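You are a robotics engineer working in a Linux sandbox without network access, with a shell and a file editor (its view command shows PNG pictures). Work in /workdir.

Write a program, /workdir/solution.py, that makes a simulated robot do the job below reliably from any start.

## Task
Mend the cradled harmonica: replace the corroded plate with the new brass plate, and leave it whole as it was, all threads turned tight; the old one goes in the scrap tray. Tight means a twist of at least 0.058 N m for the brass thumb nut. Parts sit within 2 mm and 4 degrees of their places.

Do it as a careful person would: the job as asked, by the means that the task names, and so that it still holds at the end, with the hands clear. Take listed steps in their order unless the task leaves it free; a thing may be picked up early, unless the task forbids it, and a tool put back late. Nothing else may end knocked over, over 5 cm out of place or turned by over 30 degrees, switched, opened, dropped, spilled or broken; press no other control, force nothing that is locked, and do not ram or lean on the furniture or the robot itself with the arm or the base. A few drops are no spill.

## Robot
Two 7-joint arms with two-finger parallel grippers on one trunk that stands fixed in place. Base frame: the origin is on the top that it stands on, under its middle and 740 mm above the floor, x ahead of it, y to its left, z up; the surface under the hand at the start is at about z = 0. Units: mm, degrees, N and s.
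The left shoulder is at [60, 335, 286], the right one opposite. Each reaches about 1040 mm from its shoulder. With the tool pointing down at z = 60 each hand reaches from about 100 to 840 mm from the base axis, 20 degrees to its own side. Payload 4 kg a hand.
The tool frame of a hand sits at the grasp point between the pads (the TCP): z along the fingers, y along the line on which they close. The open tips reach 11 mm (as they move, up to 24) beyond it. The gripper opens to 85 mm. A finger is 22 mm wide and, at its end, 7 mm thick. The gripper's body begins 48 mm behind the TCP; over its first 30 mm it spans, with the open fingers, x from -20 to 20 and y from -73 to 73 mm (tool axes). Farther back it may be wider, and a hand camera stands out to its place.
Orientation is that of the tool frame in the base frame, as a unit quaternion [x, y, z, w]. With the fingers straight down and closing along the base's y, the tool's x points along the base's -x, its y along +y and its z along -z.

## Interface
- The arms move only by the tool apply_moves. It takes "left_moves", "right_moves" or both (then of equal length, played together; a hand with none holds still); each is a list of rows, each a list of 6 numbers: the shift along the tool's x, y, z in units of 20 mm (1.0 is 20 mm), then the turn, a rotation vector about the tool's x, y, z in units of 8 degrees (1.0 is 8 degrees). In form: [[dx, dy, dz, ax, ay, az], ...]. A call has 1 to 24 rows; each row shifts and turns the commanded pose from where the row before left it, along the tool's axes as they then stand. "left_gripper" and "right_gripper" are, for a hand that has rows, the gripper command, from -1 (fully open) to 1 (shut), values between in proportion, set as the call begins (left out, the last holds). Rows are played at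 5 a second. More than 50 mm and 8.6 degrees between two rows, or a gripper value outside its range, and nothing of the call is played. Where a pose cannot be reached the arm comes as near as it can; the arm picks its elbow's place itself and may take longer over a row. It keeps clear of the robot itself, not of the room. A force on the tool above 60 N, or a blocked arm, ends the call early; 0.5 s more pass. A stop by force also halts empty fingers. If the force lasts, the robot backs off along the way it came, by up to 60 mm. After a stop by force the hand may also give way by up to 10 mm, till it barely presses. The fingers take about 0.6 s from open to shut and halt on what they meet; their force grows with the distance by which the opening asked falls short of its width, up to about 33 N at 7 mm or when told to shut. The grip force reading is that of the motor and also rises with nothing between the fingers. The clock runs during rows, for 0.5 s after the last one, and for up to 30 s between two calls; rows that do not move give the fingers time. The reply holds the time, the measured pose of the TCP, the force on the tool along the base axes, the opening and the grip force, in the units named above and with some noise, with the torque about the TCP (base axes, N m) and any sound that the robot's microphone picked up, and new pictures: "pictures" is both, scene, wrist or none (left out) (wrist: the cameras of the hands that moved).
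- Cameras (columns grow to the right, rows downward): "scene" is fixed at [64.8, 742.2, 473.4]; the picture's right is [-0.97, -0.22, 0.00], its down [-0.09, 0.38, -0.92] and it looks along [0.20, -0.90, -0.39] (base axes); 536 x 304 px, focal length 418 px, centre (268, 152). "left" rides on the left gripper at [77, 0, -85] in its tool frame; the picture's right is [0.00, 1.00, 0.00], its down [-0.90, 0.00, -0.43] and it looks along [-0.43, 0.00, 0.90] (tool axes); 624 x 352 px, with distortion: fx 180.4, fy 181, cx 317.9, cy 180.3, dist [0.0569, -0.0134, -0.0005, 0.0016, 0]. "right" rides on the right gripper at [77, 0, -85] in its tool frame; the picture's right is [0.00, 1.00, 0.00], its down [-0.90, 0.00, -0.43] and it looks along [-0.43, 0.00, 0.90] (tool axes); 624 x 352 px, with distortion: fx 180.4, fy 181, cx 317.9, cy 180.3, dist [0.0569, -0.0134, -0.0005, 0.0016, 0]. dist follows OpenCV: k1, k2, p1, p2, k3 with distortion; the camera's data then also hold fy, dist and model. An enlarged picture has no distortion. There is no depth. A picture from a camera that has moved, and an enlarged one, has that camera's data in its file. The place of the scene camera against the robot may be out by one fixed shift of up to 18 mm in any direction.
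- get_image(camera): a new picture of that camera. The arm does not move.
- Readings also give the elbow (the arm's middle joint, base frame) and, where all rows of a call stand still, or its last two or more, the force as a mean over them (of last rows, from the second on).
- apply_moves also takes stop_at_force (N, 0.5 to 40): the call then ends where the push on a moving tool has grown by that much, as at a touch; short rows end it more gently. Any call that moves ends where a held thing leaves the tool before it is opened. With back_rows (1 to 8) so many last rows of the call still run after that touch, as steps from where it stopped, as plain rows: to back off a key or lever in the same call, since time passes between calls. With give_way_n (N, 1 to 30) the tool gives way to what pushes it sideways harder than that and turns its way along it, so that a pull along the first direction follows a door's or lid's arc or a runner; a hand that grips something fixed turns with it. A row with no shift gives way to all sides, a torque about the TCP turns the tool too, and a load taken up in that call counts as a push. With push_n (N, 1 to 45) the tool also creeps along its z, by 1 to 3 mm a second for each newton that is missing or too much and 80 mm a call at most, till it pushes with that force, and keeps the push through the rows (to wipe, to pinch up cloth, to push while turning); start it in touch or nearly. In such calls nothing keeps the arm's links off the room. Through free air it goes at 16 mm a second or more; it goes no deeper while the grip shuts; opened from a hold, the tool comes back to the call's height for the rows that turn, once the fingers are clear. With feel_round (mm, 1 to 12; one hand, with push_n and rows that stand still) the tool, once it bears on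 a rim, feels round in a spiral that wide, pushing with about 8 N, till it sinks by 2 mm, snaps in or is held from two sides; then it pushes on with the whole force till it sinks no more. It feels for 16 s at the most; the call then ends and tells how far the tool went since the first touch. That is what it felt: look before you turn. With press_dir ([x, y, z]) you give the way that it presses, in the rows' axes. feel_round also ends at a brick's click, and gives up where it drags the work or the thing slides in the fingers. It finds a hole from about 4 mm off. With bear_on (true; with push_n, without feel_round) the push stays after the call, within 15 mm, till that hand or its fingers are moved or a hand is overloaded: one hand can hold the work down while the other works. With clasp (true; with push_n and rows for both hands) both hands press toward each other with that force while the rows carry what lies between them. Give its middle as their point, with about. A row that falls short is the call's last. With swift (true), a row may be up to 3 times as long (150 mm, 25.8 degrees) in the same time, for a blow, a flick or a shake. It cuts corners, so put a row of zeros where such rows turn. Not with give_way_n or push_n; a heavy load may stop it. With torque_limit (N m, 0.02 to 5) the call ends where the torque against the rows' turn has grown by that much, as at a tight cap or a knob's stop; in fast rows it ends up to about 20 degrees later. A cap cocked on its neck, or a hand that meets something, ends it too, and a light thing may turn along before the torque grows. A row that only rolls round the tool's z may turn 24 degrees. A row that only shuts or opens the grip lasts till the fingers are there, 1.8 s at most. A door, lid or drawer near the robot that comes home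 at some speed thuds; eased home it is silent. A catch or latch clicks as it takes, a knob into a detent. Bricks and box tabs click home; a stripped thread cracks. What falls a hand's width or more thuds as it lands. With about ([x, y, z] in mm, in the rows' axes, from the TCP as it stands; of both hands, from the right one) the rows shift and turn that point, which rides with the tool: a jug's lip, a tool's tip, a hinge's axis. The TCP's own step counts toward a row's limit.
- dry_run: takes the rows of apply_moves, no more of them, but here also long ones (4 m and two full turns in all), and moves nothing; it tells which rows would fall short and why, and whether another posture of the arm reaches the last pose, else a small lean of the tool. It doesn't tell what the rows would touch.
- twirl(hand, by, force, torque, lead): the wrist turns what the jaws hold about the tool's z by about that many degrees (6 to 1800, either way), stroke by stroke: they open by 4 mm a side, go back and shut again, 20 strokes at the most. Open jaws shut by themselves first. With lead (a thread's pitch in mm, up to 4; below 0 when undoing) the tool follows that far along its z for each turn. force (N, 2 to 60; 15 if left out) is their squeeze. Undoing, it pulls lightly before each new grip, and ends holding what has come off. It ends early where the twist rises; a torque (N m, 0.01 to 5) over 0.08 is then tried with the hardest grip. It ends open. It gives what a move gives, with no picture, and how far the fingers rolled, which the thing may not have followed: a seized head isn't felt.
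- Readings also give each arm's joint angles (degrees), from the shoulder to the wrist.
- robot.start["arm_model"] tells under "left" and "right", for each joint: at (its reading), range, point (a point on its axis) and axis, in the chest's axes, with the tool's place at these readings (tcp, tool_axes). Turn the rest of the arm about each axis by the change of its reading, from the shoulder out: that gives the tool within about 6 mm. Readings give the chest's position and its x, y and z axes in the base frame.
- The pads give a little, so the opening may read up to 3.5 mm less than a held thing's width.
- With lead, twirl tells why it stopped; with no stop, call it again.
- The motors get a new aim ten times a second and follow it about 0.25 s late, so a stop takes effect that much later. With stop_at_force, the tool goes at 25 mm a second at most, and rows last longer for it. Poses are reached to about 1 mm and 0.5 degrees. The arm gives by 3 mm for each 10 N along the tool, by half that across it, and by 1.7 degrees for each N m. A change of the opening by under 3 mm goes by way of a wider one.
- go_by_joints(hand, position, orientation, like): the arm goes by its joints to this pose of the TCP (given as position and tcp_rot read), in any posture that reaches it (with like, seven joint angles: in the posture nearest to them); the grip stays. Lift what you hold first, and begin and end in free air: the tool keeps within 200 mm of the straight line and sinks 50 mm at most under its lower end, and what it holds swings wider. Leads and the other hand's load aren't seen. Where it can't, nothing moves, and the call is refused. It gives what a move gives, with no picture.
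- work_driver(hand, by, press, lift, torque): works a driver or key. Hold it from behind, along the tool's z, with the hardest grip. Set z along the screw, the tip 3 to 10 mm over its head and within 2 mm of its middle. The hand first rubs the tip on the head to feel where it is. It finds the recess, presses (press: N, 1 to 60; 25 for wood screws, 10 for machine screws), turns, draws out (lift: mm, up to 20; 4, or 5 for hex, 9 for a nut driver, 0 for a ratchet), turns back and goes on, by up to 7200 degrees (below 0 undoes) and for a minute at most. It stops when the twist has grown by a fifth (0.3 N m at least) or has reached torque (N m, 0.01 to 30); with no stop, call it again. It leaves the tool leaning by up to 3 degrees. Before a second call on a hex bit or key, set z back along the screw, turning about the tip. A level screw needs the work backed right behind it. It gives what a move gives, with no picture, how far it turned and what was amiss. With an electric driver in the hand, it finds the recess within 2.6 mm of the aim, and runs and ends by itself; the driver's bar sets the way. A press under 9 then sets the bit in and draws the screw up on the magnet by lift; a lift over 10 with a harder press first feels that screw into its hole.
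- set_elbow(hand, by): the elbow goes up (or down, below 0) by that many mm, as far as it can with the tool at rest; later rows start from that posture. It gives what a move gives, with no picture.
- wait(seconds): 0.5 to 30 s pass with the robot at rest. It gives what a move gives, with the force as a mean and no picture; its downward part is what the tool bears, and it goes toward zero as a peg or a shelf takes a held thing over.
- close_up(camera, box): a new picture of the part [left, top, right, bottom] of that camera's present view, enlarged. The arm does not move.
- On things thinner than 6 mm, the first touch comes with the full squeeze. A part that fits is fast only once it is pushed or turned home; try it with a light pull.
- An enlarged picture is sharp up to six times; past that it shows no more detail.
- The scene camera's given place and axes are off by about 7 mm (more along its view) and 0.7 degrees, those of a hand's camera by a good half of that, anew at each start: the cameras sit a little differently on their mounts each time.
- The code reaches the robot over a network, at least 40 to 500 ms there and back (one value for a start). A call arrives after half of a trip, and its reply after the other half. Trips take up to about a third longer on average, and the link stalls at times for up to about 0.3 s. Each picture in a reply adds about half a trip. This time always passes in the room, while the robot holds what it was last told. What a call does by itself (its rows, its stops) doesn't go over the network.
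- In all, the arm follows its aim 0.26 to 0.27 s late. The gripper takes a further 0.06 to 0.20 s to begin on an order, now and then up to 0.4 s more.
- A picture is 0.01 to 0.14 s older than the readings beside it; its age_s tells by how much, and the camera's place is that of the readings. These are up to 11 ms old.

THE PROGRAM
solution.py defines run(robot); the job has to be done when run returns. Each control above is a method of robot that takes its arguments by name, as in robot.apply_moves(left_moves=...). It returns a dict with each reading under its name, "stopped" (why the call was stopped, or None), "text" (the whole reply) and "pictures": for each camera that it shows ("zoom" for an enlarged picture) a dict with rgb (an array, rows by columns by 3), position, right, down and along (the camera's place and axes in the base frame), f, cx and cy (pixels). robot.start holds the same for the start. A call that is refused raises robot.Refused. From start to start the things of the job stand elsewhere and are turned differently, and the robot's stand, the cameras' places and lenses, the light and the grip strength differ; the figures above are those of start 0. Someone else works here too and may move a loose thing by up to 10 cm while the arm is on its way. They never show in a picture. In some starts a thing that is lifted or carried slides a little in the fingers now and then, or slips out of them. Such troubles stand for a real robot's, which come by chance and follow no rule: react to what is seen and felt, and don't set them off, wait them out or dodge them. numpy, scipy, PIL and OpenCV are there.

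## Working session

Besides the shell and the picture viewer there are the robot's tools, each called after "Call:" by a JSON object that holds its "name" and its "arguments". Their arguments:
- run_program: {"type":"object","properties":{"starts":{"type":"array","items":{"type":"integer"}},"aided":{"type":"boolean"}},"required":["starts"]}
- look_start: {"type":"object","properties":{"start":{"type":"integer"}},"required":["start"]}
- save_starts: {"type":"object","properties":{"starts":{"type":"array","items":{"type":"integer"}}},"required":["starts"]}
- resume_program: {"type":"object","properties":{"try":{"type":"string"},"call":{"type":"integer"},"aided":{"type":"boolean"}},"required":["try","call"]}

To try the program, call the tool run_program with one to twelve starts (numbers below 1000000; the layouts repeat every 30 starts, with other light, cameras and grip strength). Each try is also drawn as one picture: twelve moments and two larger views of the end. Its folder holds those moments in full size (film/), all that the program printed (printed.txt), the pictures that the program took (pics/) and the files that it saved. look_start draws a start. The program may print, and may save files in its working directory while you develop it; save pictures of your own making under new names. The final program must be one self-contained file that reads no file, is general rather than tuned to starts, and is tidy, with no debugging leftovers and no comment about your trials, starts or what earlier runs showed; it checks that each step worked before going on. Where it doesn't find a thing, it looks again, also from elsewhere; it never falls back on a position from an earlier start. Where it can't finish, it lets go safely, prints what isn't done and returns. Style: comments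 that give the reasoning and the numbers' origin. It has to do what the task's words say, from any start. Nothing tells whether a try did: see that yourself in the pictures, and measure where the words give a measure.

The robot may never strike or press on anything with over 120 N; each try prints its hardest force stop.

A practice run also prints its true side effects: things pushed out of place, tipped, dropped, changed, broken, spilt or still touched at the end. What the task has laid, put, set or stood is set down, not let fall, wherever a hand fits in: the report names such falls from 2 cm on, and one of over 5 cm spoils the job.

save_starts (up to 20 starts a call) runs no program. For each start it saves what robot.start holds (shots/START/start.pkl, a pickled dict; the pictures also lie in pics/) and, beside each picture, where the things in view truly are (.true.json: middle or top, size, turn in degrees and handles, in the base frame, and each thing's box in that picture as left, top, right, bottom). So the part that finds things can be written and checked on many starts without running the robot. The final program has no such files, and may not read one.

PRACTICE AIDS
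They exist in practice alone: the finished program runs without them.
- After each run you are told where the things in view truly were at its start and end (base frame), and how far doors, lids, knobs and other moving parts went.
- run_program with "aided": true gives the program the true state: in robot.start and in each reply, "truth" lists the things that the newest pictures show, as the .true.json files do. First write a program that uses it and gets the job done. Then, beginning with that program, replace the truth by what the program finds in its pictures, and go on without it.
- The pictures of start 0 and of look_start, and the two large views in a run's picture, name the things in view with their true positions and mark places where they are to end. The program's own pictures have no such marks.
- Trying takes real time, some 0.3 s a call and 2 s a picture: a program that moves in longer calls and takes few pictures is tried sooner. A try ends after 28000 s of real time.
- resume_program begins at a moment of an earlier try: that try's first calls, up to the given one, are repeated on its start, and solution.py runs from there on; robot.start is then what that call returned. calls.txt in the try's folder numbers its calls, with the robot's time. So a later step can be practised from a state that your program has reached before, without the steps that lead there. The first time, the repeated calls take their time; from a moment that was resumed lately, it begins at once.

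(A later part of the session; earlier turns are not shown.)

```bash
        for _ in range(4):
            goal = self.in_tray()
            over = goal._replace(centre=at_height(goal.centre, CARRY + 1.4 * abs(goal.pitch)))
            hand.travel(*pose_for(over, self.hold))
            view = hand.look()
            (score, tray), = find_boxes(view, self.tray.centre, 120, TRAY_RIMS, TRAY, "red", 1)
            if score < 0.4:
                raise Trouble("the scrap tray isn't where it was")
            stayed, self.tray = apart(tray.centre, self.tray.centre) < 8, tray
            if stayed:
                break
        goal = self.in_tray()
        self.set_down(part, goal, 24 + 1.4 * abs(goal.pitch), 5 if goal.pitch else 2.5)
        # Open fingers nearly fill the tray's width and could take it along.
        hand.grip(20)
        self.places[part] = goal._replace(pitch=0.0)
        if not self.scrapped():
            raise Trouble("the corroded plate isn't in the tray")

    def locate_goal(self):
        return Place(at_height(self.tray.centre, 13), toward(self.tray.heading, self.places[OLD].heading))

    def in_tray(self):
        """The plate's place on the tray's floor, tilted if the hand gets there in no other way."""
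        for pitch in (0, -4, 4, -8, 8, -12, 12, -16, 16, -22, 22):
            place = Place(self.tray.centre - [0, 0, 16], toward(self.tray.heading, self.hand.heading), pitch)
            if all(in_reach(*pose_for(place._replace(centre=place.centre + [0, 0, up]), self.hold)) for up in (0, 45)):
                return place
        raise Trouble("the scrap tray is out of reach")

    def scrapped(self):
        place = self.locate(OLD)
        inside = np.abs(frame(self.tray).inv().apply(holes_of(OLD, place) - self.tray.centre))
        return bool((inside[:, :2] < [94, 24]).all() and place.centre[2] < self.tray.centre[2] - 4)

    def install(self, part):
        """Lowers a part over the studs."""
        hand = self.hand
        if part in self.stack:
            return
        self.measure_studs()
        self.take(part)
        depth = self.hold.shift[2]
        for attempt in range(4):
            before = self.studs[0].copy()
            self.sight_stud(0, STUD_RINGS, STUD_TIP, z=CARRY + depth)
            if attempt or apart(before, self.studs[0]) > 0.7:
                self.measure_studs(CARRY + depth)
            holes = self.holes_in_hand(part)
            if holes is None:
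                raise Trouble(f"the {part.name} has slid in the fingers")
            near, far = holes
            heading = self.heading + np.degrees(np.arctan2(near[1] - far[1], 2 * HALF_SPAN))
            inside = near - (near - far) / np.linalg.norm(near - far) * HALF_SPAN
            point = at_height(self.middle - facing(heading).apply(inside), STUD_TIP + 3.5 + depth)
            hand.move(at_height(point, hand.p[2]), heading, step=8)
            hand.settle(point, heading, across=0.4, high=1.2, askew=0.3)
            hand.sink(part.seat + depth - 3)
            log("fit", part.name, hand.p[2] - depth - part.seat, (hand.p - point)[:2])  #dbg
            if hand.p[2] - depth < part.seat + 1.3:
                hand.grip(part.width + 8)
                self.hold = None
                self.stack.append(part)
                del self.places[part]
                state(self)  #dbg
                return
            hand.draw_up(CARRY + depth)
        raise Trouble(f"the {part.name} doesn't go over the studs")

    # ------------------------------------------------------------ handling the nuts

    def regrip_nut(self, end, heading, squeeze=9):
        """Lets go, rolls back to the heading and takes hold again round the stud's axis."""
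        hand = self.hand
        hand.held_width = None
        if abs(hand.heading - heading) > 5:
            hand.roll(hand.heading - heading, 21)
        hand.settle(at_height(self.studs[end], NUT_TIPS + tip_reach(14)), heading, askew=1.5)
        hand.grip(squeeze)
        if not 11.5 < hand.width < 15.5:
            raise Trouble(f"the fingers missed the {name_of(end)}")

    def remove_nut(self, end):
        hand = self.hand
        if end in self.places:
            self.pick_nut(end)
            return self.set_down(end, self.spots[end])
        self.sight_stud(end, NUT_RINGS, NUT_SEAT + NUT_HEIGHT + 2)
        hand.travel(at_height(self.studs[end], HOVER), 90 - SWING, width=22)
        for stroke in range(12):
            self.regrip_nut(end, 90 - SWING, 9 if stroke else 0)
            hand.roll(-2 * SWING)
            if stroke < 6:
                continue
            # A light pull tells: a nut that is still on its thread pulls back with over 1 N.
            hand.held_width, rest = hand.width, hand.p[2]
            self.hold = Hold(np.array([0, 0, rest - NUT_FREE]), 0.0)
            hand.draw_up(rest + 2.5)
            hand.play(STILL * 5)
            if hand.force[2] > -0.6 and hand.draw_up(rest + CARRY + 3 - NUT_FREE):
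                return self.set_down(end, self.spots[end])
            hand.move(at_height(hand.p, rest))
            self.hold = None
        raise Trouble(f"the {name_of(end)} doesn't come off")

    def pick_nut(self, end):
        hand, place = self.hand, self.locate_nut(end)
        point = place.centre + [0, 0, NUT_TIPS - NUT_FREE + tip_reach(14)]
        for turn in (0, 90, 45, -45):
            heading = (place.heading + turn) % 180 or 180
            hand.travel(at_height(point, HOVER), heading, width=21)
            hand.move(point + [0, 0, 12], step=12)
            hand.settle(point + [0, 0, 12], heading, across=0.6, high=2)
            hand.sink(point[2] + 0.3)
            if hand.p[2] < point[2] + 2:
                hand.grip(8)
                log("nut grip", hand.width, hand.p - point)  #dbg
                if not 11.5 < hand.width < 15.5:
                    raise Trouble(f"the fingers missed the {name_of(end)}")
                hand.held_width, self.hold = hand.width, Hold(np.array([0, 0, hand.p[2] - place.centre[2]]), 0.0)
                return hand.rise(CARRY + 3 + self.hold.shift[2], step=10)
            hand.rise(HOVER)
        raise Trouble(f"the fingers don't get down beside the {name_of(end)}")

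    def start_nut(self, end):
        """Sets the held nut on its stud and gives it the first turn, pressing lightly."""
        hand, depth, heading = self.hand, self.hold.shift[2], 90 + SWING
        for _ in range(4):
            self.sight_stud(end, STUD_RINGS, STUD_TIP, z=CARRY + 3 + depth)
            guess = hand.p + hand.turn.apply([0, 0, depth - NUT_HEIGHT])
            hole = find_ring(hand.look_at(guess), [guess], NUT_RINGS[:1], 6)
            if hole is None or apart(hole, guess) > 2.5:
                raise Trouble(f"the {name_of(end)} has slid in the fingers")
            inside = hand.turn.inv().apply(hole - hand.p)
            point = at_height(self.studs[end] - facing(heading).apply(inside), STUD_TIP + 3 + depth)
            hand.travel(at_height(point, hand.p[2]), heading)
            hand.settle(point, heading, across=0.35, high=1.2)
            hand.sink(NUT_FREE + depth - 3)
            log("nut foot", hand.p[2] - depth, (hand.p - point)[:2], "inside", inside)  #dbg
            if abs(hand.p[2] - depth - NUT_FREE) < 1:
                hand.roll(2 * SWING, push_n=2)
                self.hold = None
                del self.places[end]
                return
            hand.draw_up(CARRY + 3 + depth)
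        raise Trouble(f"the {name_of(end)} doesn't go onto its stud")

    def fit_nut(self, end):
        hand = self.hand
        if end in self.places:
            self.pick_nut(end)
            self.start_nut(end)
        else:
            self.sight_stud(end, NUT_RINGS, NUT_SEAT + NUT_HEIGHT + 2)
            hand.travel(at_height(self.studs[end], HOVER), 90 + SWING, width=22)
        for stroke in range(9):
            self.regrip_nut(end, 90 + SWING)
            if hand.roll(2 * SWING, torque_limit=0.06):
                break
        state(self)  #dbg
        self.regrip_nut(end, 180)
        for _ in range(4):
            reply = hand.twirl(by=360, force=60, torque=TWIST)
            state(self)  #dbg
            if "twist" in (reply["stopped"] or "") and abs(reply["fingers rolled"]) < 25:
                break
        else:
            raise Trouble(f"the {name_of(end)} doesn't get tight")
        hand.grip(24)
        top = self.feel(self.studs[end] + [4.5, 0, 0] * np.zeros(3), NUT_FREE + NUT_HEIGHT, NUT_SEAT)
        if top is None or abs(top - NUT_SEAT - NUT_HEIGHT) > 1.2:
            raise Trouble(f"the {name_of(end)} isn't down on the cover")

    # ------------------------------------------------------------ the whole

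    def recover(self, thing, trouble):
        """Gets the hand free after a setback and notes where the thing is to be looked for."""
        hand = self.hand
        if self.hold and hand.held_width:
            try:
                hand.rise(CARRY + self.hold.shift[2])
                self.set_down(thing, self.parking(thing))
            except Slipped:
                pass
        if self.hold:
            under = hand.p - frame(Place(hand.p, hand.heading)).apply(self.hold.shift)
            self.places[thing], self.hold = Place(at_height(under, BOARD), heading_of(along(hand.heading))), None
            hand.grip(hand.width + 10)
            hand.rise(HOVER)
            self.fell_on_studs(thing)
        elif hand.p[2] < HOVER - 5:
            hand.grip(hand.width + 6)
            hand.rise(HOVER)

    def fell_on_studs(self, thing):
        """What slips out right over the studs may simply have slid back down them."""
        under = self.places[thing].centre
        if thing in NUTS:
            if apart(under, self.studs[thing]) < 6 and apart(self.locate_nut(thing).centre, self.studs[thing]) < 1.5:
                del self.places[thing]
        elif apart(under, self.middle) < 6:
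            top = self.feel(self.middle, STUD_TIP + thing.top, thing.seat - 2)
            if top and abs(top - thing.seat - thing.top) < 0.9:
                del self.places[thing]
                self.stack.append(thing)

    def persist(self, step, thing):
        for attempt in range(5):
            try:
                step(thing)
                return self.hand.rise(HOVER)
            except Trouble as trouble:
                print(f"{name_of(thing)}: {trouble}")
                log("SETBACK", step.__name__, name_of(thing), trouble)  #dbg
                state(self)  #dbg
                self.recover(thing, trouble)
        raise Trouble(f"five tries with the {name_of(thing)} failed")

    def mend(self):
        self.clear_left_arm()
        self.survey()
        self.plan_spots()
        self.touch_board()
        for end in (1, 0):
            self.persist(self.remove_nut, end)
        for part in (COVER, SILVER, COMB):
            self.persist(self.park, part)
        self.persist(self.scrap, OLD)
        for part in (BRASS, COMB, SILVER, COVER):
            self.persist(self.install, part)
        for end in (1, 0):
            self.persist(self.fit_nut, end)
        self.hand.rise(160)
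        print("done")


def run(robot):
    robot = Logged(robot)  #dbg
    Job(robot).mend()
E
python3 - <<'E'
s=open('/workdir/dev/z_dbg.py').read()
s=s.replace("""            if rep.get('truth'): _S['truth'] = rep['truth']
""","""            if rep.get('truth'):
                _S['truth'] = rep['truth']
                if 'right_position' in rep: _S['p'] = np.array(rep['right_position'])
                for x in rep['truth']:
                    if 'centre' not in x or 'nut' in x['name'] or 'plug' in x['name']: continue
                    old = _S.setdefault('pos', {}).get(x['name']); _S['pos'][x['name']] = x['centre']
                    if old and apart(old, x['centre']) > 5 and apart(x['centre'], _S['p']) > 8 and x['centre'][2] < 50:
                        log('JUMP', x['name'], old, '->', _short(x), 'call', _S['n'], 'hand', _S['p'])
                nuts = [x for x in rep['truth'] if 'nut' in x['name']]
                for x in nuts:
                    seen = _S.setdefault('nuts', [])
                    if min([apart(x['centre'], q) for q in seen] + [99]) > 5 and apart(x['centre'], _S['p']) > 8 and len(seen) > 1:
                        log('JUMP nut', _short(x), 'call', _S['n'], 'hand', _S['p'])
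                    seen.append(x['centre'])
""")
s=s.replace("'last': {}}","'last': {}, 'p': np.zeros(3)}")
open('/workdir/dev/z_dbg.py','w').write(s)
E
./build.sh; python3 -m pyflakes solution.py 2>/dev/null | head
```

```text
built
```

```bash
cd /workdir && ls && cat build.sh && wc -l dev/*.py && cat dev/a_vision.py
```

```text
__pycache__
build.sh
crop.py
dev
dev_v1
mont.py
pics
runs
shots
solution.py
start0
truths.py
#!/bin/bash
cd /workdir
if [ "$1" = final ]; then cat dev/a_vision.py dev/b_hand.py dev/c_job.py | grep -v '#dbg$' > solution.py
else cat dev/a_vision.py dev/b_hand.py dev/c_job.py dev/z_dbg.py $1 > solution.py; fi
python3 -m py_compile solution.py && echo built
   321 dev/a_vision.py
   179 dev/b_hand.py
   640 dev/c_job.py
    21 dev/e1.py
   112 dev/e10.py
    43 dev/e11.py
    23 dev/e12.py
    20 dev/e13.py
    29 dev/e2.py
    19 dev/e3.py
    14 dev/e4.py
    15 dev/e5.py
    10 dev/e6.py
    21 dev/e7.py
    19 dev/e8.py
    20 dev/e9.py
    37 dev/lib0.py
   107 dev/lib1.py
    73 dev/lib2.py
     5 dev/load.py
    20 dev/t1.py
    12 dev/t2.py
    13 dev/t3.py
    94 dev/vis.py
    49 dev/x1.py
    69 dev/x2.py
    41 dev/x3.py
    41 dev/z_dbg.py
  2067 total
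"""Mends the cradled harmonica with the right hand and its camera.

Lengths are in mm and angles in degrees, in the base frame. A heading is the
direction in the table's plane in which the tool's x, and so the camera's side
of the hand, points; for a long part it is the direction of its red dot.
"""
from collections import namedtuple

import cv2
import numpy as np
from scipy.optimize import least_squares
from scipy.spatial.transform import Rotation as Rot

BOARD = 9.0
RAIL = 17.0
LENGTH = 162.0
HALF_SPAN = 73.0
HOLE = 2.55
STUD_TIP = 47.5
NUT_SEAT, NUT_FREE, NUT_HEIGHT = 41.2, 45.4, 11.0
NUT_RINGS = (2.25, 6.6)
STUD_RINGS = (1.0, 2.0)
CARRY = 52.5

Part = namedtuple("Part", "name width seat face top tips colour")
COVER = Part("top cover", 28, 40.2, 1.0, 5.8, 0.6, "metal")
SILVER = Part("silver plate", 30, 38.4, 1.8, 1.8, -3.8, "metal")
COMB = Part("comb", 28, 28.4, 10.0, 10.0, 2.5, "brown")
OLD = Part("corroded plate", 30, 26.6, 1.8, 1.8, -3.5, "olive")
BRASS = Part("brass plate", 30, 26.6, 1.8, 1.8, -3.5, "brass")

Place = namedtuple("Place", "centre heading pitch", defaults=[0.0])
Hold = namedtuple("Hold", "shift lean")


class Trouble(Exception):
    """A step didn't work."""


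class Slipped(Trouble):
    """The hand no longer holds what it took."""


def along(heading):
    return np.array([np.cos(np.radians(heading)), np.sin(np.radians(heading)), 0.0])


def heading_of(vector):
    """Between -90 and 270: the wrist's range is centred on 90."""
    return (np.degrees(np.arctan2(vector[1], vector[0])) + 90) % 360 - 90


def at_height(point, z):
    return np.array([point[0], point[1], z], float)


def apart(a, b):
    return float(np.hypot(a[0] - b[0], a[1] - b[1]))


def frame(place):
    return Rot.from_euler("ZY", [place.heading, -place.pitch], degrees=True)


def holes_of(part, place):
    return place.centre + frame(place).apply([[HALF_SPAN, 0, part.face], [-HALF_SPAN, 0, part.face]])


def toward(heading, other):
    """Of a line's two directions, the one nearer to the other heading."""
    return heading_of(along(heading) * (1 if along(heading) @ along(other) >= 0 else -1))


# ---------------------------------------------------------------- seeing

class View:
    """One picture, with the camera's place corrected by the error of its mount."""

    def __init__(self, picture, mount, laden=False):
        self.picture, self.laden = picture, laden
        self.rgb = np.asarray(picture["rgb"], np.float32)
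        self.lens = np.array([picture["f"], picture.get("fy", picture["f"])])
        self.centre = np.array([picture["cx"], picture["cy"]])
        self.dist = picture.get("dist", np.zeros(5))
        self.remount(mount)

    def remount(self, mount):
        axes = np.array([self.picture[k] for k in ("right", "down", "along")], float).T
        self.eye = np.array(self.picture["position"], float) + axes @ mount[:3]
        self.axes = axes @ Rot.from_rotvec(np.radians(mount[3:])).as_matrix()

    def slopes(self, points):
        q = (np.asarray(points, float) - self.eye) @ self.axes
        depth = np.maximum(q[..., 2], 1e-3)
        return np.clip(q[..., 0] / depth, -2, 2), np.clip(q[..., 1] / depth, -1.2, 1.2)

    def pixels(self, points):
        x, y = self.slopes(points)
        k1, k2, p1, p2, k3 = self.dist
        r = x * x + y * y
        gain = 1 + r * (k1 + r * (k2 + r * k3))
        u = x * gain + 2 * p1 * x * y + p2 * (r + 2 * x * x)
        v = y * gain + 2 * p2 * x * y + p1 * (r + 2 * y * y)
        return np.stack([u, v], -1) * self.lens + self.centre

    def sample(self, points):
        uv = self.pixels(points).astype(np.float32)
        image = cv2.remap(self.rgb, uv[..., 0], uv[..., 1], cv2.INTER_CUBIC, borderMode=cv2.BORDER_REPLICATE)
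        return np.maximum(image, 0)

    def shows(self, points):
        """Whether the points are in the picture and clear of the wedge that the fingers fill."""
        uv = self.pixels(points)
        x, y = self.slopes(points)
        fingers = (y > 0.12) & (np.abs(x) < 0.45 + 1.3 * (y - 0.12))
        load = self.laden & (np.abs(x) < 0.19) & (y > -0.62)
        return (uv > 0).all(-1) & (uv < np.array(self.rgb.shape[1::-1]) - 1).all(-1) & ~fingers & ~load

    def slide(self, point, z):
        """The point at another height on the same line of sight."""
        return self.eye + (point - self.eye) * (z - self.eye[2]) / (point[2] - self.eye[2])


def level_grid(centre, half, res):
    steps = np.arange(-int(half / res), int(half / res) + 1) * res
    x, y = np.meshgrid(steps, steps)
    return np.asarray(centre, float) + np.stack([x, y, 0 * x], -1)


def colours(image):
    """Sorts pixels by the ratios of their channels, which shade and exposure hardly change."""
    r, g, b = np.moveaxis(np.log(image + 8), -1, 0)
    green, red = g - r > 0.1, g - r < -0.62
    brass = (b - g < -0.62) & ~red & ~green
    return {"green": green, "red": red, "brass": brass,
            "metal": ~green & (g - r > -0.25) & (b - g > -0.42),
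            "brown": ~green & ~brass & (g - r > -0.75),
            "olive": ~red & (b - g < -0.4) & (g < np.log(130))}


def edge_field(image, blur, faint):
    """Edge directions as doubled angles, so that light on dark and dark on light count alike."""
    level = cv2.GaussianBlur(np.log(image + 20), (0, 0), blur)
    gx, gy = (cv2.Sobel(level, cv2.CV_32F, dx, 1 - dx, scale=1 / 8) for dx in (1, 0))
    power = (gx * gx + gy * gy).sum(-1) + faint ** 2
    return (gx * gx - gy * gy).sum(-1) / power, (2 * gx * gy).sum(-1) / power


def gather(image, points, weights):
    """For each pixel, the weighted mean of the image at these offsets from it."""
    half = np.ceil(np.abs(points).max(0)).astype(int) + 1
    kernel = np.zeros((2 * half[1] + 1, 2 * half[0] + 1), np.float32)
    at = np.round(points + half).astype(int)
    np.add.at(kernel, (at[:, 1], at[:, 0]), weights / len(points))
    return cv2.filter2D(image.astype(np.float32), -1, kernel, borderType=cv2.BORDER_CONSTANT)


def edge_match(field, points, normals):
    """For each pixel, how well (-1 to 1) the edges round it follow an outline."""
    return gather(field[0], points, np.cos(2 * normals)) + gather(field[1], points, np.sin(2 * normals))


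TURN = np.arange(72) * np.pi / 36
SPOKES = np.stack([np.cos(TURN), np.sin(TURN), 0 * TURN], -1)


def fit_ring(view, centre, radius):
    """The middle of the circle through the steepest place on each spoke, outliers weighted down."""
    steps = np.arange(-0.65, 0.66, 0.04)
    rows = np.c_[SPOKES[:, :2], np.ones(len(TURN))]
    for _ in range(2):
        level = np.sqrt(view.sample(centre + SPOKES[:, None] * (radius + steps)[None, :, None]) + 5)
        level = cv2.GaussianBlur(level, (0, 0), 2, sigmaY=0.6)
        slope = np.linalg.norm(cv2.Sobel(level, -1, 1, 0), axis=-1)[:, 5:-5]
        found = steps[5:-5][slope.argmax(1)]
        trust = np.minimum(slope.max(1) / (np.median(slope.max(1)) + 1e-6), 1)
        fit = np.zeros(3)
        for width in (0.4, 0.25, 0.15, 0.1):
            weight = trust / (1 + ((found - rows @ fit) / width) ** 2)
            fit = np.linalg.lstsq(rows * weight[:, None], found * weight, rcond=None)[0]
        centre = centre + [fit[0], fit[1], 0]
    return centre


def find_ring(view, guesses, radii, reach, least=0.6):
    """The middle of level, concentric circles near one of the guesses, or None."""
    res, best, middle = 0.15, least, None
    for guess in guesses:
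        grid = level_grid(guess, reach + max(radii) + 1, res)
        field = edge_field(view.sample(grid), 0.2 / res, 0.12 * res)
        score = np.mean([edge_match(field, SPOKES[:, :2] * r / res, TURN) for r in radii], 0)
        score[np.linalg.norm(grid - guess, axis=-1) > reach] = -1
        if score.max() > best:
            best, middle = score.max(), grid[np.unravel_index(score.argmax(), score.shape)]
    log("ring", radii, "score %.2f" % best, "at", middle, "from", guesses[0])  #dbg
    return None if middle is None else fit_ring(view, middle, radii[0])


def crossing(first, a, second, b):
    """Where the lines of sight to a and b meet, or None if they pass more than 1 mm apart."""
    u, v = a - first.eye, b - second.eye
    s, t = np.linalg.lstsq(np.c_[u, -v], second.eye - first.eye, rcond=None)[0]
    point = first.eye + s * u
    return point if np.linalg.norm(point - second.eye - t * v) < 1 else None


def redness(view, hole, outward):
    """How red the reddest 3 mm patch at this end of a part is."""
    a, b = np.meshgrid(np.arange(-22, 6, 0.5), np.arange(-12, 12, 0.5))
    points = hole + a[..., None] * along(outward) + b[..., None] * along(outward + 90)
    r, g, _ = np.moveaxis(np.log(view.sample(points) + 8), -1, 0)
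    return float(cv2.blur(r - g, (6, 6)).max())


def box_points(size, heading, step):
    """Points that fill a rectangle about the origin, and how far inside its edge each lies."""
    a, b = np.meshgrid(*[np.linspace(-s / 2, s / 2, int(s / step) + 1) for s in size])
    inset = np.minimum(size[0] / 2 - np.abs(a), size[1] / 2 - np.abs(b)).ravel()
    return np.outer(a, along(heading)[:2]) + np.outer(b, along(heading + 90)[:2]), inset


def outline(size, heading):
    """Points on a rectangle's sides, with their normals; the ends count as much as the flanks."""
    t = np.linspace(-0.45, 0.45, 30)
    u, v = along(heading)[:2] * size[0], along(heading + 90)[:2] * size[1]
    points = [np.outer(t, u) + v / 2, np.outer(t, u) - v / 2, np.outer(t, v) + u / 2, np.outer(t, v) - u / 2]
    return np.vstack(points), np.radians(heading + np.repeat([90, 90, 0, 0], len(t)))


def score_boxes(view, near, reach, size, colour, headings, res):
    """For each point of a grid, the best heading of the rectangle there and its score (up to 1)."""
    grid = level_grid(near, reach + size[0] / 2 + 12, res)
    image, seen = view.sample(grid), view.shows(grid)
    field = [part * seen for part in edge_field(image, 1.2, 0.03 * res)]
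    match = np.where(seen, colours(image)[colour], 0.4)
    best, turn = np.full(seen.shape, -1.0), np.zeros(seen.shape)
    for heading in headings:
        points, inset = box_points(np.add(size, 16), heading, res)
        inside, outside = inset > 10, inset < 5
        contrast = inside / inside.mean() - outside / outside.mean()
        edge, normals = outline(size, heading)
        score = 0.6 * gather(match, points / res, contrast) + 0.4 * edge_match(field, edge / res, normals)
        turn[score > best] = heading
        best = np.maximum(best, score)
    best[np.linalg.norm(grid - near, axis=-1) > reach] = -1
    return grid, turn, best


def peaks(grid, score, count, gap):
    """Indices of the highest scores, at least the gap apart."""
    score = score.copy()
    for _ in range(count):
        at = np.unravel_index(score.argmax(), score.shape)
        score[np.linalg.norm(grid - grid[at], axis=-1) < gap] = -np.inf
        yield at


def refine_box(view, guess, heights, size, colour, res=1.2):
    """The best fit of the rectangle within 9 mm and 4 degrees of the guess, as (score, place)."""
    fits = []
    for z in heights:
        grid, turn, score = score_boxes(view, view.slide(guess.centre, z), 9, size, colour,
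                                        guess.heading + np.arange(-4, 5), res)
        at, = peaks(grid, score, 1, 0)
        fits.append((score[at], Place(grid[at], turn[at] % 180)))
    return max(fits, key=lambda fit: fit[0])


def find_boxes(view, near, reach, heights, size, colour, count):
    """The likeliest places of a level rectangle of this size and colour, as (score, place), best first."""
    grid, turn, score = score_boxes(view, at_height(near, np.mean(heights)), reach, size, colour,
                                    np.arange(0, 180, 5), 3.0)
    found = [refine_box(view, Place(grid[at], turn[at]), heights, size, colour) for at in peaks(grid, score, count, 20)]
    log("boxes", colour, [("%.2f" % s, p.centre, float(p.heading)) for s, p in found])  #dbg
    return sorted(found, key=lambda fit: -fit[0])


def find_nuts(view, near, reach, count):
    """The likeliest places of a nut: a brass patch of its size with an edge all round."""
    res = 0.7
    grid = level_grid(near, reach + 15, res)
    image, seen = view.sample(grid), view.shows(grid)
    kinds = colours(image)
    match = (0.7 * kinds["brass"] + 0.3 * ~kinds["green"]) * seen
    field = [part * seen for part in edge_field(image, 1.2, 0.03 * res)]
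    ring = SPOKES[:, :2] / res
    score = gather(match, ring * 4.5, 1.0) - gather(match, ring * 11, 1.0) + 0.5 * edge_match(field, ring * 7, TURN)
    score[np.linalg.norm(grid - near, axis=-1) > reach] = -1
    log("nuts", [("%.2f" % score[at], grid[at]) for at in peaks(grid, score, count, 12)])  #dbg
    return [grid[at] for at in peaks(grid, score, count, 12)]


class FreeRoom:
    """A map of the bare, green board, from which places to put things are handed out."""
    RES = 1.5

    def __init__(self, view, centre):
        self.grid = level_grid(at_height(centre, BOARD), 250, self.RES)
        self.free = colours(view.sample(self.grid))["green"] & view.shows(self.grid)

    def crowding(self, sizes, heading, margin):
        shapes = [box_points(np.add(size, margin), heading, self.RES)[0] / self.RES for size in sizes]
        return sum(1 - gather(self.free, shape, 1.0) for shape in shapes)

    def claim(self, near, heading, sizes):
        """A place near the given one where all these concentric rectangles are free, roomy if it can be."""
        options = []
        for turn in (0, 90):
            crowded = self.crowding(sizes, heading + turn, 0)
            cost = (np.linalg.norm(self.grid - near, axis=-1) + turn / 3 + 8000 * crowded
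                    + 200 * self.crowding(sizes, heading + turn, 16))
            at = np.unravel_index(cost.argmin(), cost.shape)
            options.append((cost[at], crowded[at], Place(self.grid[at], heading + turn)))
        _, crowded, place = min(options, key=lambda option: option[0])
        log("claim", place, crowded)  #dbg
        if crowded > 0.03:
            raise Trouble("there is no room on the board to put the parts down")
        inside = np.abs(frame(place).inv().apply((self.grid - place.centre).reshape(-1, 3))[:, :2])
        for size in sizes:
            self.free &= ~(inside < np.divide(size, 2)).all(1).reshape(self.free.shape)
        return place
```

```bash
cd /workdir && cat dev/b_hand.py dev/z_dbg.py
```

```text
# ---------------------------------------------------------------- moving

SHOULDER = np.array([60.0, -335.0, 286.0])
WRIST = 309.5
CAMERA = np.array([77.0, 0.0, -85.0])
STILL = [[0.0] * 6]


def facing(heading, lean=0.0):
    """The tool pointing down; a lean swings the fingers toward the heading."""
    return Rot.from_euler("ZY", [heading + 180, 180 + lean], degrees=True)


def tip_reach(width):
    """How far the fingertips stand beyond the TCP at this opening."""
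    return float(np.interp(width, [14, 30, 40, 60, 85], [24.4, 23.4, 22.4, 18.6, 10.9]))


def in_reach(point, heading, lean=0.0):
    """The elbow's range keeps the wrist 243 to 735 mm from the shoulder; the trunk takes 120 mm."""
    turn = facing(heading, lean)
    wrist = point - turn.apply([0, 0, WRIST])
    clear = all(np.hypot(*p[:2]) > 120 for p in (point, point + turn.apply(CAMERA), wrist))
    return clear and 248 < np.linalg.norm(wrist - SHOULDER) < 726


def pose_for(place, hold):
    """The hand's (point, heading, lean) when what it holds is at this place."""
    return place.centre + frame(place).apply(hold.shift), place.heading, place.pitch + hold.lean


class Hand:
    """The right hand. Rows are relative to the commanded pose, so that pose is tracked as the aim."""

    def __init__(self, robot):
        self.robot = robot
        self.z_error = 0.0
        self.mount = np.zeros(6)
        self.held_width = None
        self.heading = 90.0
        self.lens = robot.start["pictures"]["right"]
        self.read(robot.start)
        self.anchor()

    def read(self, reply):
        self.reply = reply
        self.p = np.array(reply["right_position"], float) - [0, 0, self.z_error]
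        self.turn = Rot.from_quat(reply["right_tcp_rot"])
        ahead = self.turn.apply([1, 0, 0])
        self.heading += (heading_of(ahead) - self.heading + 180) % 360 - 180
        self.lean = np.degrees(np.arcsin(ahead[2]))
        self.width = reply["right_grip_width"]
        self.force = np.array(reply.get("right_mean force", reply["right_ft_force"]), float)

    def anchor(self):
        self.aim, self.aim_turn = self.p, self.turn

    def play(self, rows, width=None, **how):
        """Plays rows; returns why they were cut short, or None."""
        if width is not None:
            how["right_gripper"] = float(np.clip(1 - 2 * width / 85, -1, 1))
        for first in range(0, len(rows), 24):
            some = np.array(rows[first:first + 24], float)
            # Halfway through the rows' roll is within half a turn of wherever they stop.
            self.heading -= 4 * some[:, 5].sum()
            self.read(self.robot.apply_moves(right_moves=some.tolist(), **how))
            stop = self.reply["stopped"] or ("out of reach" if "out of reach" in self.reply["text"] else None)
            trace(self, rows, width, how)  #dbg
            # After a stop, and in calls that push, the robot aims anew from where the tool is.
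            if stop or "push_n" in how:
                self.anchor()
            if self.held_width and (self.width < self.held_width - 3 or "left the tool" in (stop or "")):
                self.held_width = None
                raise Slipped("it slipped out of the fingers")
            if stop:
                return stop
        return None

    def move(self, point, heading=None, lean=0.0, step=25.0, width=None, still=0):
        """A straight move through free air; without a heading the hand doesn't turn."""
        point, start = np.array(point, float), self.aim_turn
        turn = start if heading is None else facing(heading, lean)
        swing = np.radians([0, 0, 0 if heading is None else heading - self.heading])
        rest = (start.inv() * Rot.from_rotvec(-swing) * turn).as_rotvec()
        angle = np.degrees(np.linalg.norm(swing) + np.linalg.norm(rest))
        n = int(np.ceil(max(np.linalg.norm(point - self.aim) / step, angle / 8, 1)))
        turns = [Rot.from_rotvec(swing * i / n) * start * Rot.from_rotvec(rest * i / n) for i in range(n + 1)]
        rows = [np.r_[a.inv().apply(point - self.aim) / (20 * n), (a.inv() * b).as_rotvec(degrees=True) / 8]
                for a, b in zip(turns, turns[1:])]
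        self.aim, self.aim_turn = point, turn
        stop = self.play(rows + STILL * still, width)
        if stop:
            raise Trouble(f"a move was stopped ({stop})")
        # Each reading is the aim plus scatter, so a share of it keeps the tracked aim from drifting.
        self.aim = point + 0.3 * (self.p - point)
        self.aim_turn = turn * Rot.from_rotvec(0.3 * (turn.inv() * self.turn).as_rotvec())

    def settle(self, point, heading, lean=0.0, across=0.7, high=0.7, askew=0.6):
        """Every move lands with about 0.5 mm of scatter, so it is repeated till it lands close enough."""
        for attempt in range(40):
            slack = 1 + max(0, attempt - 12) * 0.06
            if (apart(self.p, point) < across * slack and abs(self.p[2] - point[2]) < high * slack
                    and np.degrees((facing(heading, lean).inv() * self.turn).magnitude()) < askew * slack):
                return
            self.move(point, heading, lean, step=4)
        raise Trouble("the hand doesn't come to rest where it should")

    def roll(self, angle, width=None, **how):
        """Turns about the tool's z, clockwise from above; with a width, the fingers go there first."""
        n = max(int(np.ceil(abs(angle) / 24)), 1)
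        self.aim_turn = self.aim_turn * Rot.from_euler("z", angle, degrees=True)
        return self.play(STILL * (width is not None) + [[0, 0, 0, 0, 0, angle / (8 * n)]] * n, width, **how)

    def rise(self, z, step=15.0):
        if z > self.p[2] + 1:
            self.move(at_height(self.p, z), step=step)

    def travel(self, point, heading, lean=0.0, width=None):
        """Up, across and down, so that nothing is swept off the board."""
        z = max(self.p[2], point[2])
        if z > self.p[2] + 3:
            self.rise(z)
        if abs(self.heading - heading) > 60 and abs(self.lean) < 2 and not self.held_width:
            self.roll(self.heading - heading)
        self.move(at_height(point, z), heading, lean, width=width, still=1)
        if z > point[2] + 1:
            self.move(point, step=15, still=1)

    def nose(self, way, force, distance):
        """Creeps up (1) or down (-1). Unlike rows, this has next to no sideways scatter."""
        # The robot creeps by about 2.2 mm a second, or 0.45 mm a row, for each newton.
        rows = int(np.clip(distance / (0.45 * force), 3, 12))
        before = self.p[2]
        self.play(STILL * rows, push_n=force, press_dir=self.turn.inv().apply([0, 0, way]).tolist())
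        return way * (self.p[2] - before)

    def sink(self, z, force=1.5):
        """Sinks to z; tells whether the tool came to bear on something before."""
        for _ in range(40):
            left = self.p[2] - z
            if left < 0.3:
                return False
            if self.nose(-1, force, 0.8 * left) < 0.25 and self.force[2] > 0.4 * force:
                break
        return True

    def draw_up(self, z):
        """Rises to z unless the load is caught; a pull of 3 N harms nothing."""
        while self.p[2] < z:
            if self.nose(1, 3, z - self.p[2] + 1) < 0.3:
                return False
        return True

    def grip(self, width):
        self.held_width = None
        self.play(STILL * 2, width)

    def twirl(self, **how):
        reply = self.robot.twirl(hand="right", **how)
        self.read(reply)
        self.anchor()
        log("twirl", {k: v for k, v in reply.items() if k in ("fingers rolled", "stopped", "strokes")}, self.heading)  #dbg
        return reply

    def look(self):
        return View(self.robot.get_image(camera="right")["pictures"]["right"], self.mount, bool(self.held_width))

    def look_at(self, point, half=0.0):
        """A close-up of the place, at least so many mm to each side; 104 px of the view is six times."""
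        axes = self.turn.apply([[0, 1, 0], [-0.903, 0, -0.43], [-0.43, 0, 0.903]])
        wide = View({**self.lens, "position": self.p + self.turn.apply(CAMERA),
                     "right": axes[0], "down": axes[1], "along": axes[2]}, self.mount)
        corners = wide.pixels(point + np.array([[-1, -1, 0], [-1, 1, 0], [1, -1, 0], [1, 1, 0]]) * half)
        middle = wide.pixels(point)
        low, high = np.minimum(corners.min(0), middle - [52, 36]), np.maximum(corners.max(0), middle + [52, 36])
        box = [int(v) for v in (*np.clip(low, 0, [600, 330]), *np.clip(high, 20, [624, 352]))]
        return View(self.robot.close_up(camera="right", box=box)["pictures"]["zoom"], self.mount)


np.set_printoptions(precision=2, suppress=True, linewidth=200)
_LOG = open('log.txt', 'w', buffering=1)
_S = {'truth': {}, 'n': 0, 'pic': 0, 'last': {}, 'p': np.zeros(3)}
def log(*a):
    print(*[round(float(x), 3) if isinstance(x, (float, np.floating)) else x for x in a], file=_LOG)
def trace(h, rows, width, how):
    l = h.reply
    ex = [x[:160] for x in l['text'].split('\n') if x and not x.startswith(('left_', 'right_', 'clock', 'chest', 'left joints', 'right joints'))]
    log('  #%d t%.0f n%d' % (_S['n'], l['clock'], len(rows)), {k[:6]: (round(v, 2) if isinstance(v, float) else v) for k, v in how.items()} or '', 'p', h.p.round(1), 'h%.1f' % h.heading, 'F', h.force.round(1), 'T', l['right_torque'], 'w', h.width, 'g', l['right_grasp_force'], ex or '')
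def _short(x):
    w = x['name'].split()
    return '%s %s y%d t%d z%s' % (w[0][:4] + w[-1][:1], [int(v) for v in x['centre']], x['yaw'], x['tilt'], [int(v) for v in x['foot_top_z']])
class Logged:
    def __init__(s, r): s.r = r; s.start = r.start; s.Refused = r.Refused
    def __getattr__(s, k):
        f = getattr(s.r, k)
        def g(**a):
            rep = f(**a); _S['n'] += 1
            if rep.get('truth'):
                _S['truth'] = rep['truth']
                if 'right_position' in rep: _S['p'] = np.array(rep['right_position'])
                for x in rep['truth']:
                    if 'centre' not in x or 'nut' in x['name'] or 'plug' in x['name']: continue
                    old = _S.setdefault('pos', {}).get(x['name']); _S['pos'][x['name']] = x['centre']
                    if old and apart(old, x['centre']) > 5 and apart(x['centre'], _S['p']) > 8 and x['centre'][2] < 50:
                        log('JUMP', x['name'], old, '->', _short(x), 'call', _S['n'], 'hand', _S['p'])
                nuts = [x for x in rep['truth'] if 'nut' in x['name']]
                for x in nuts:
                    seen = _S.setdefault('nuts', [])
                    if min([apart(x['centre'], q) for q in seen] + [99]) > 5 and apart(x['centre'], _S['p']) > 8 and len(seen) > 1:
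                        log('JUMP nut', _short(x), 'call', _S['n'], 'hand', _S['p'])
                    seen.append(x['centre'])
            if k in ('get_image', 'close_up'): log('  #%d %s' % (_S['n'], k), a.get('box', ''))
            return rep
        return g
def state(job):
    now = sorted(_short(x) for x in _S['truth'] if 'centre' in x and any(n in x['name'] for n in ('plate', 'comb', 'cover', 'nut', 'board', 'scrap tray')))
    log('TRUE', ' | '.join(x for x in now if x not in _S['last']))
    _S['last'] = set(now)
```

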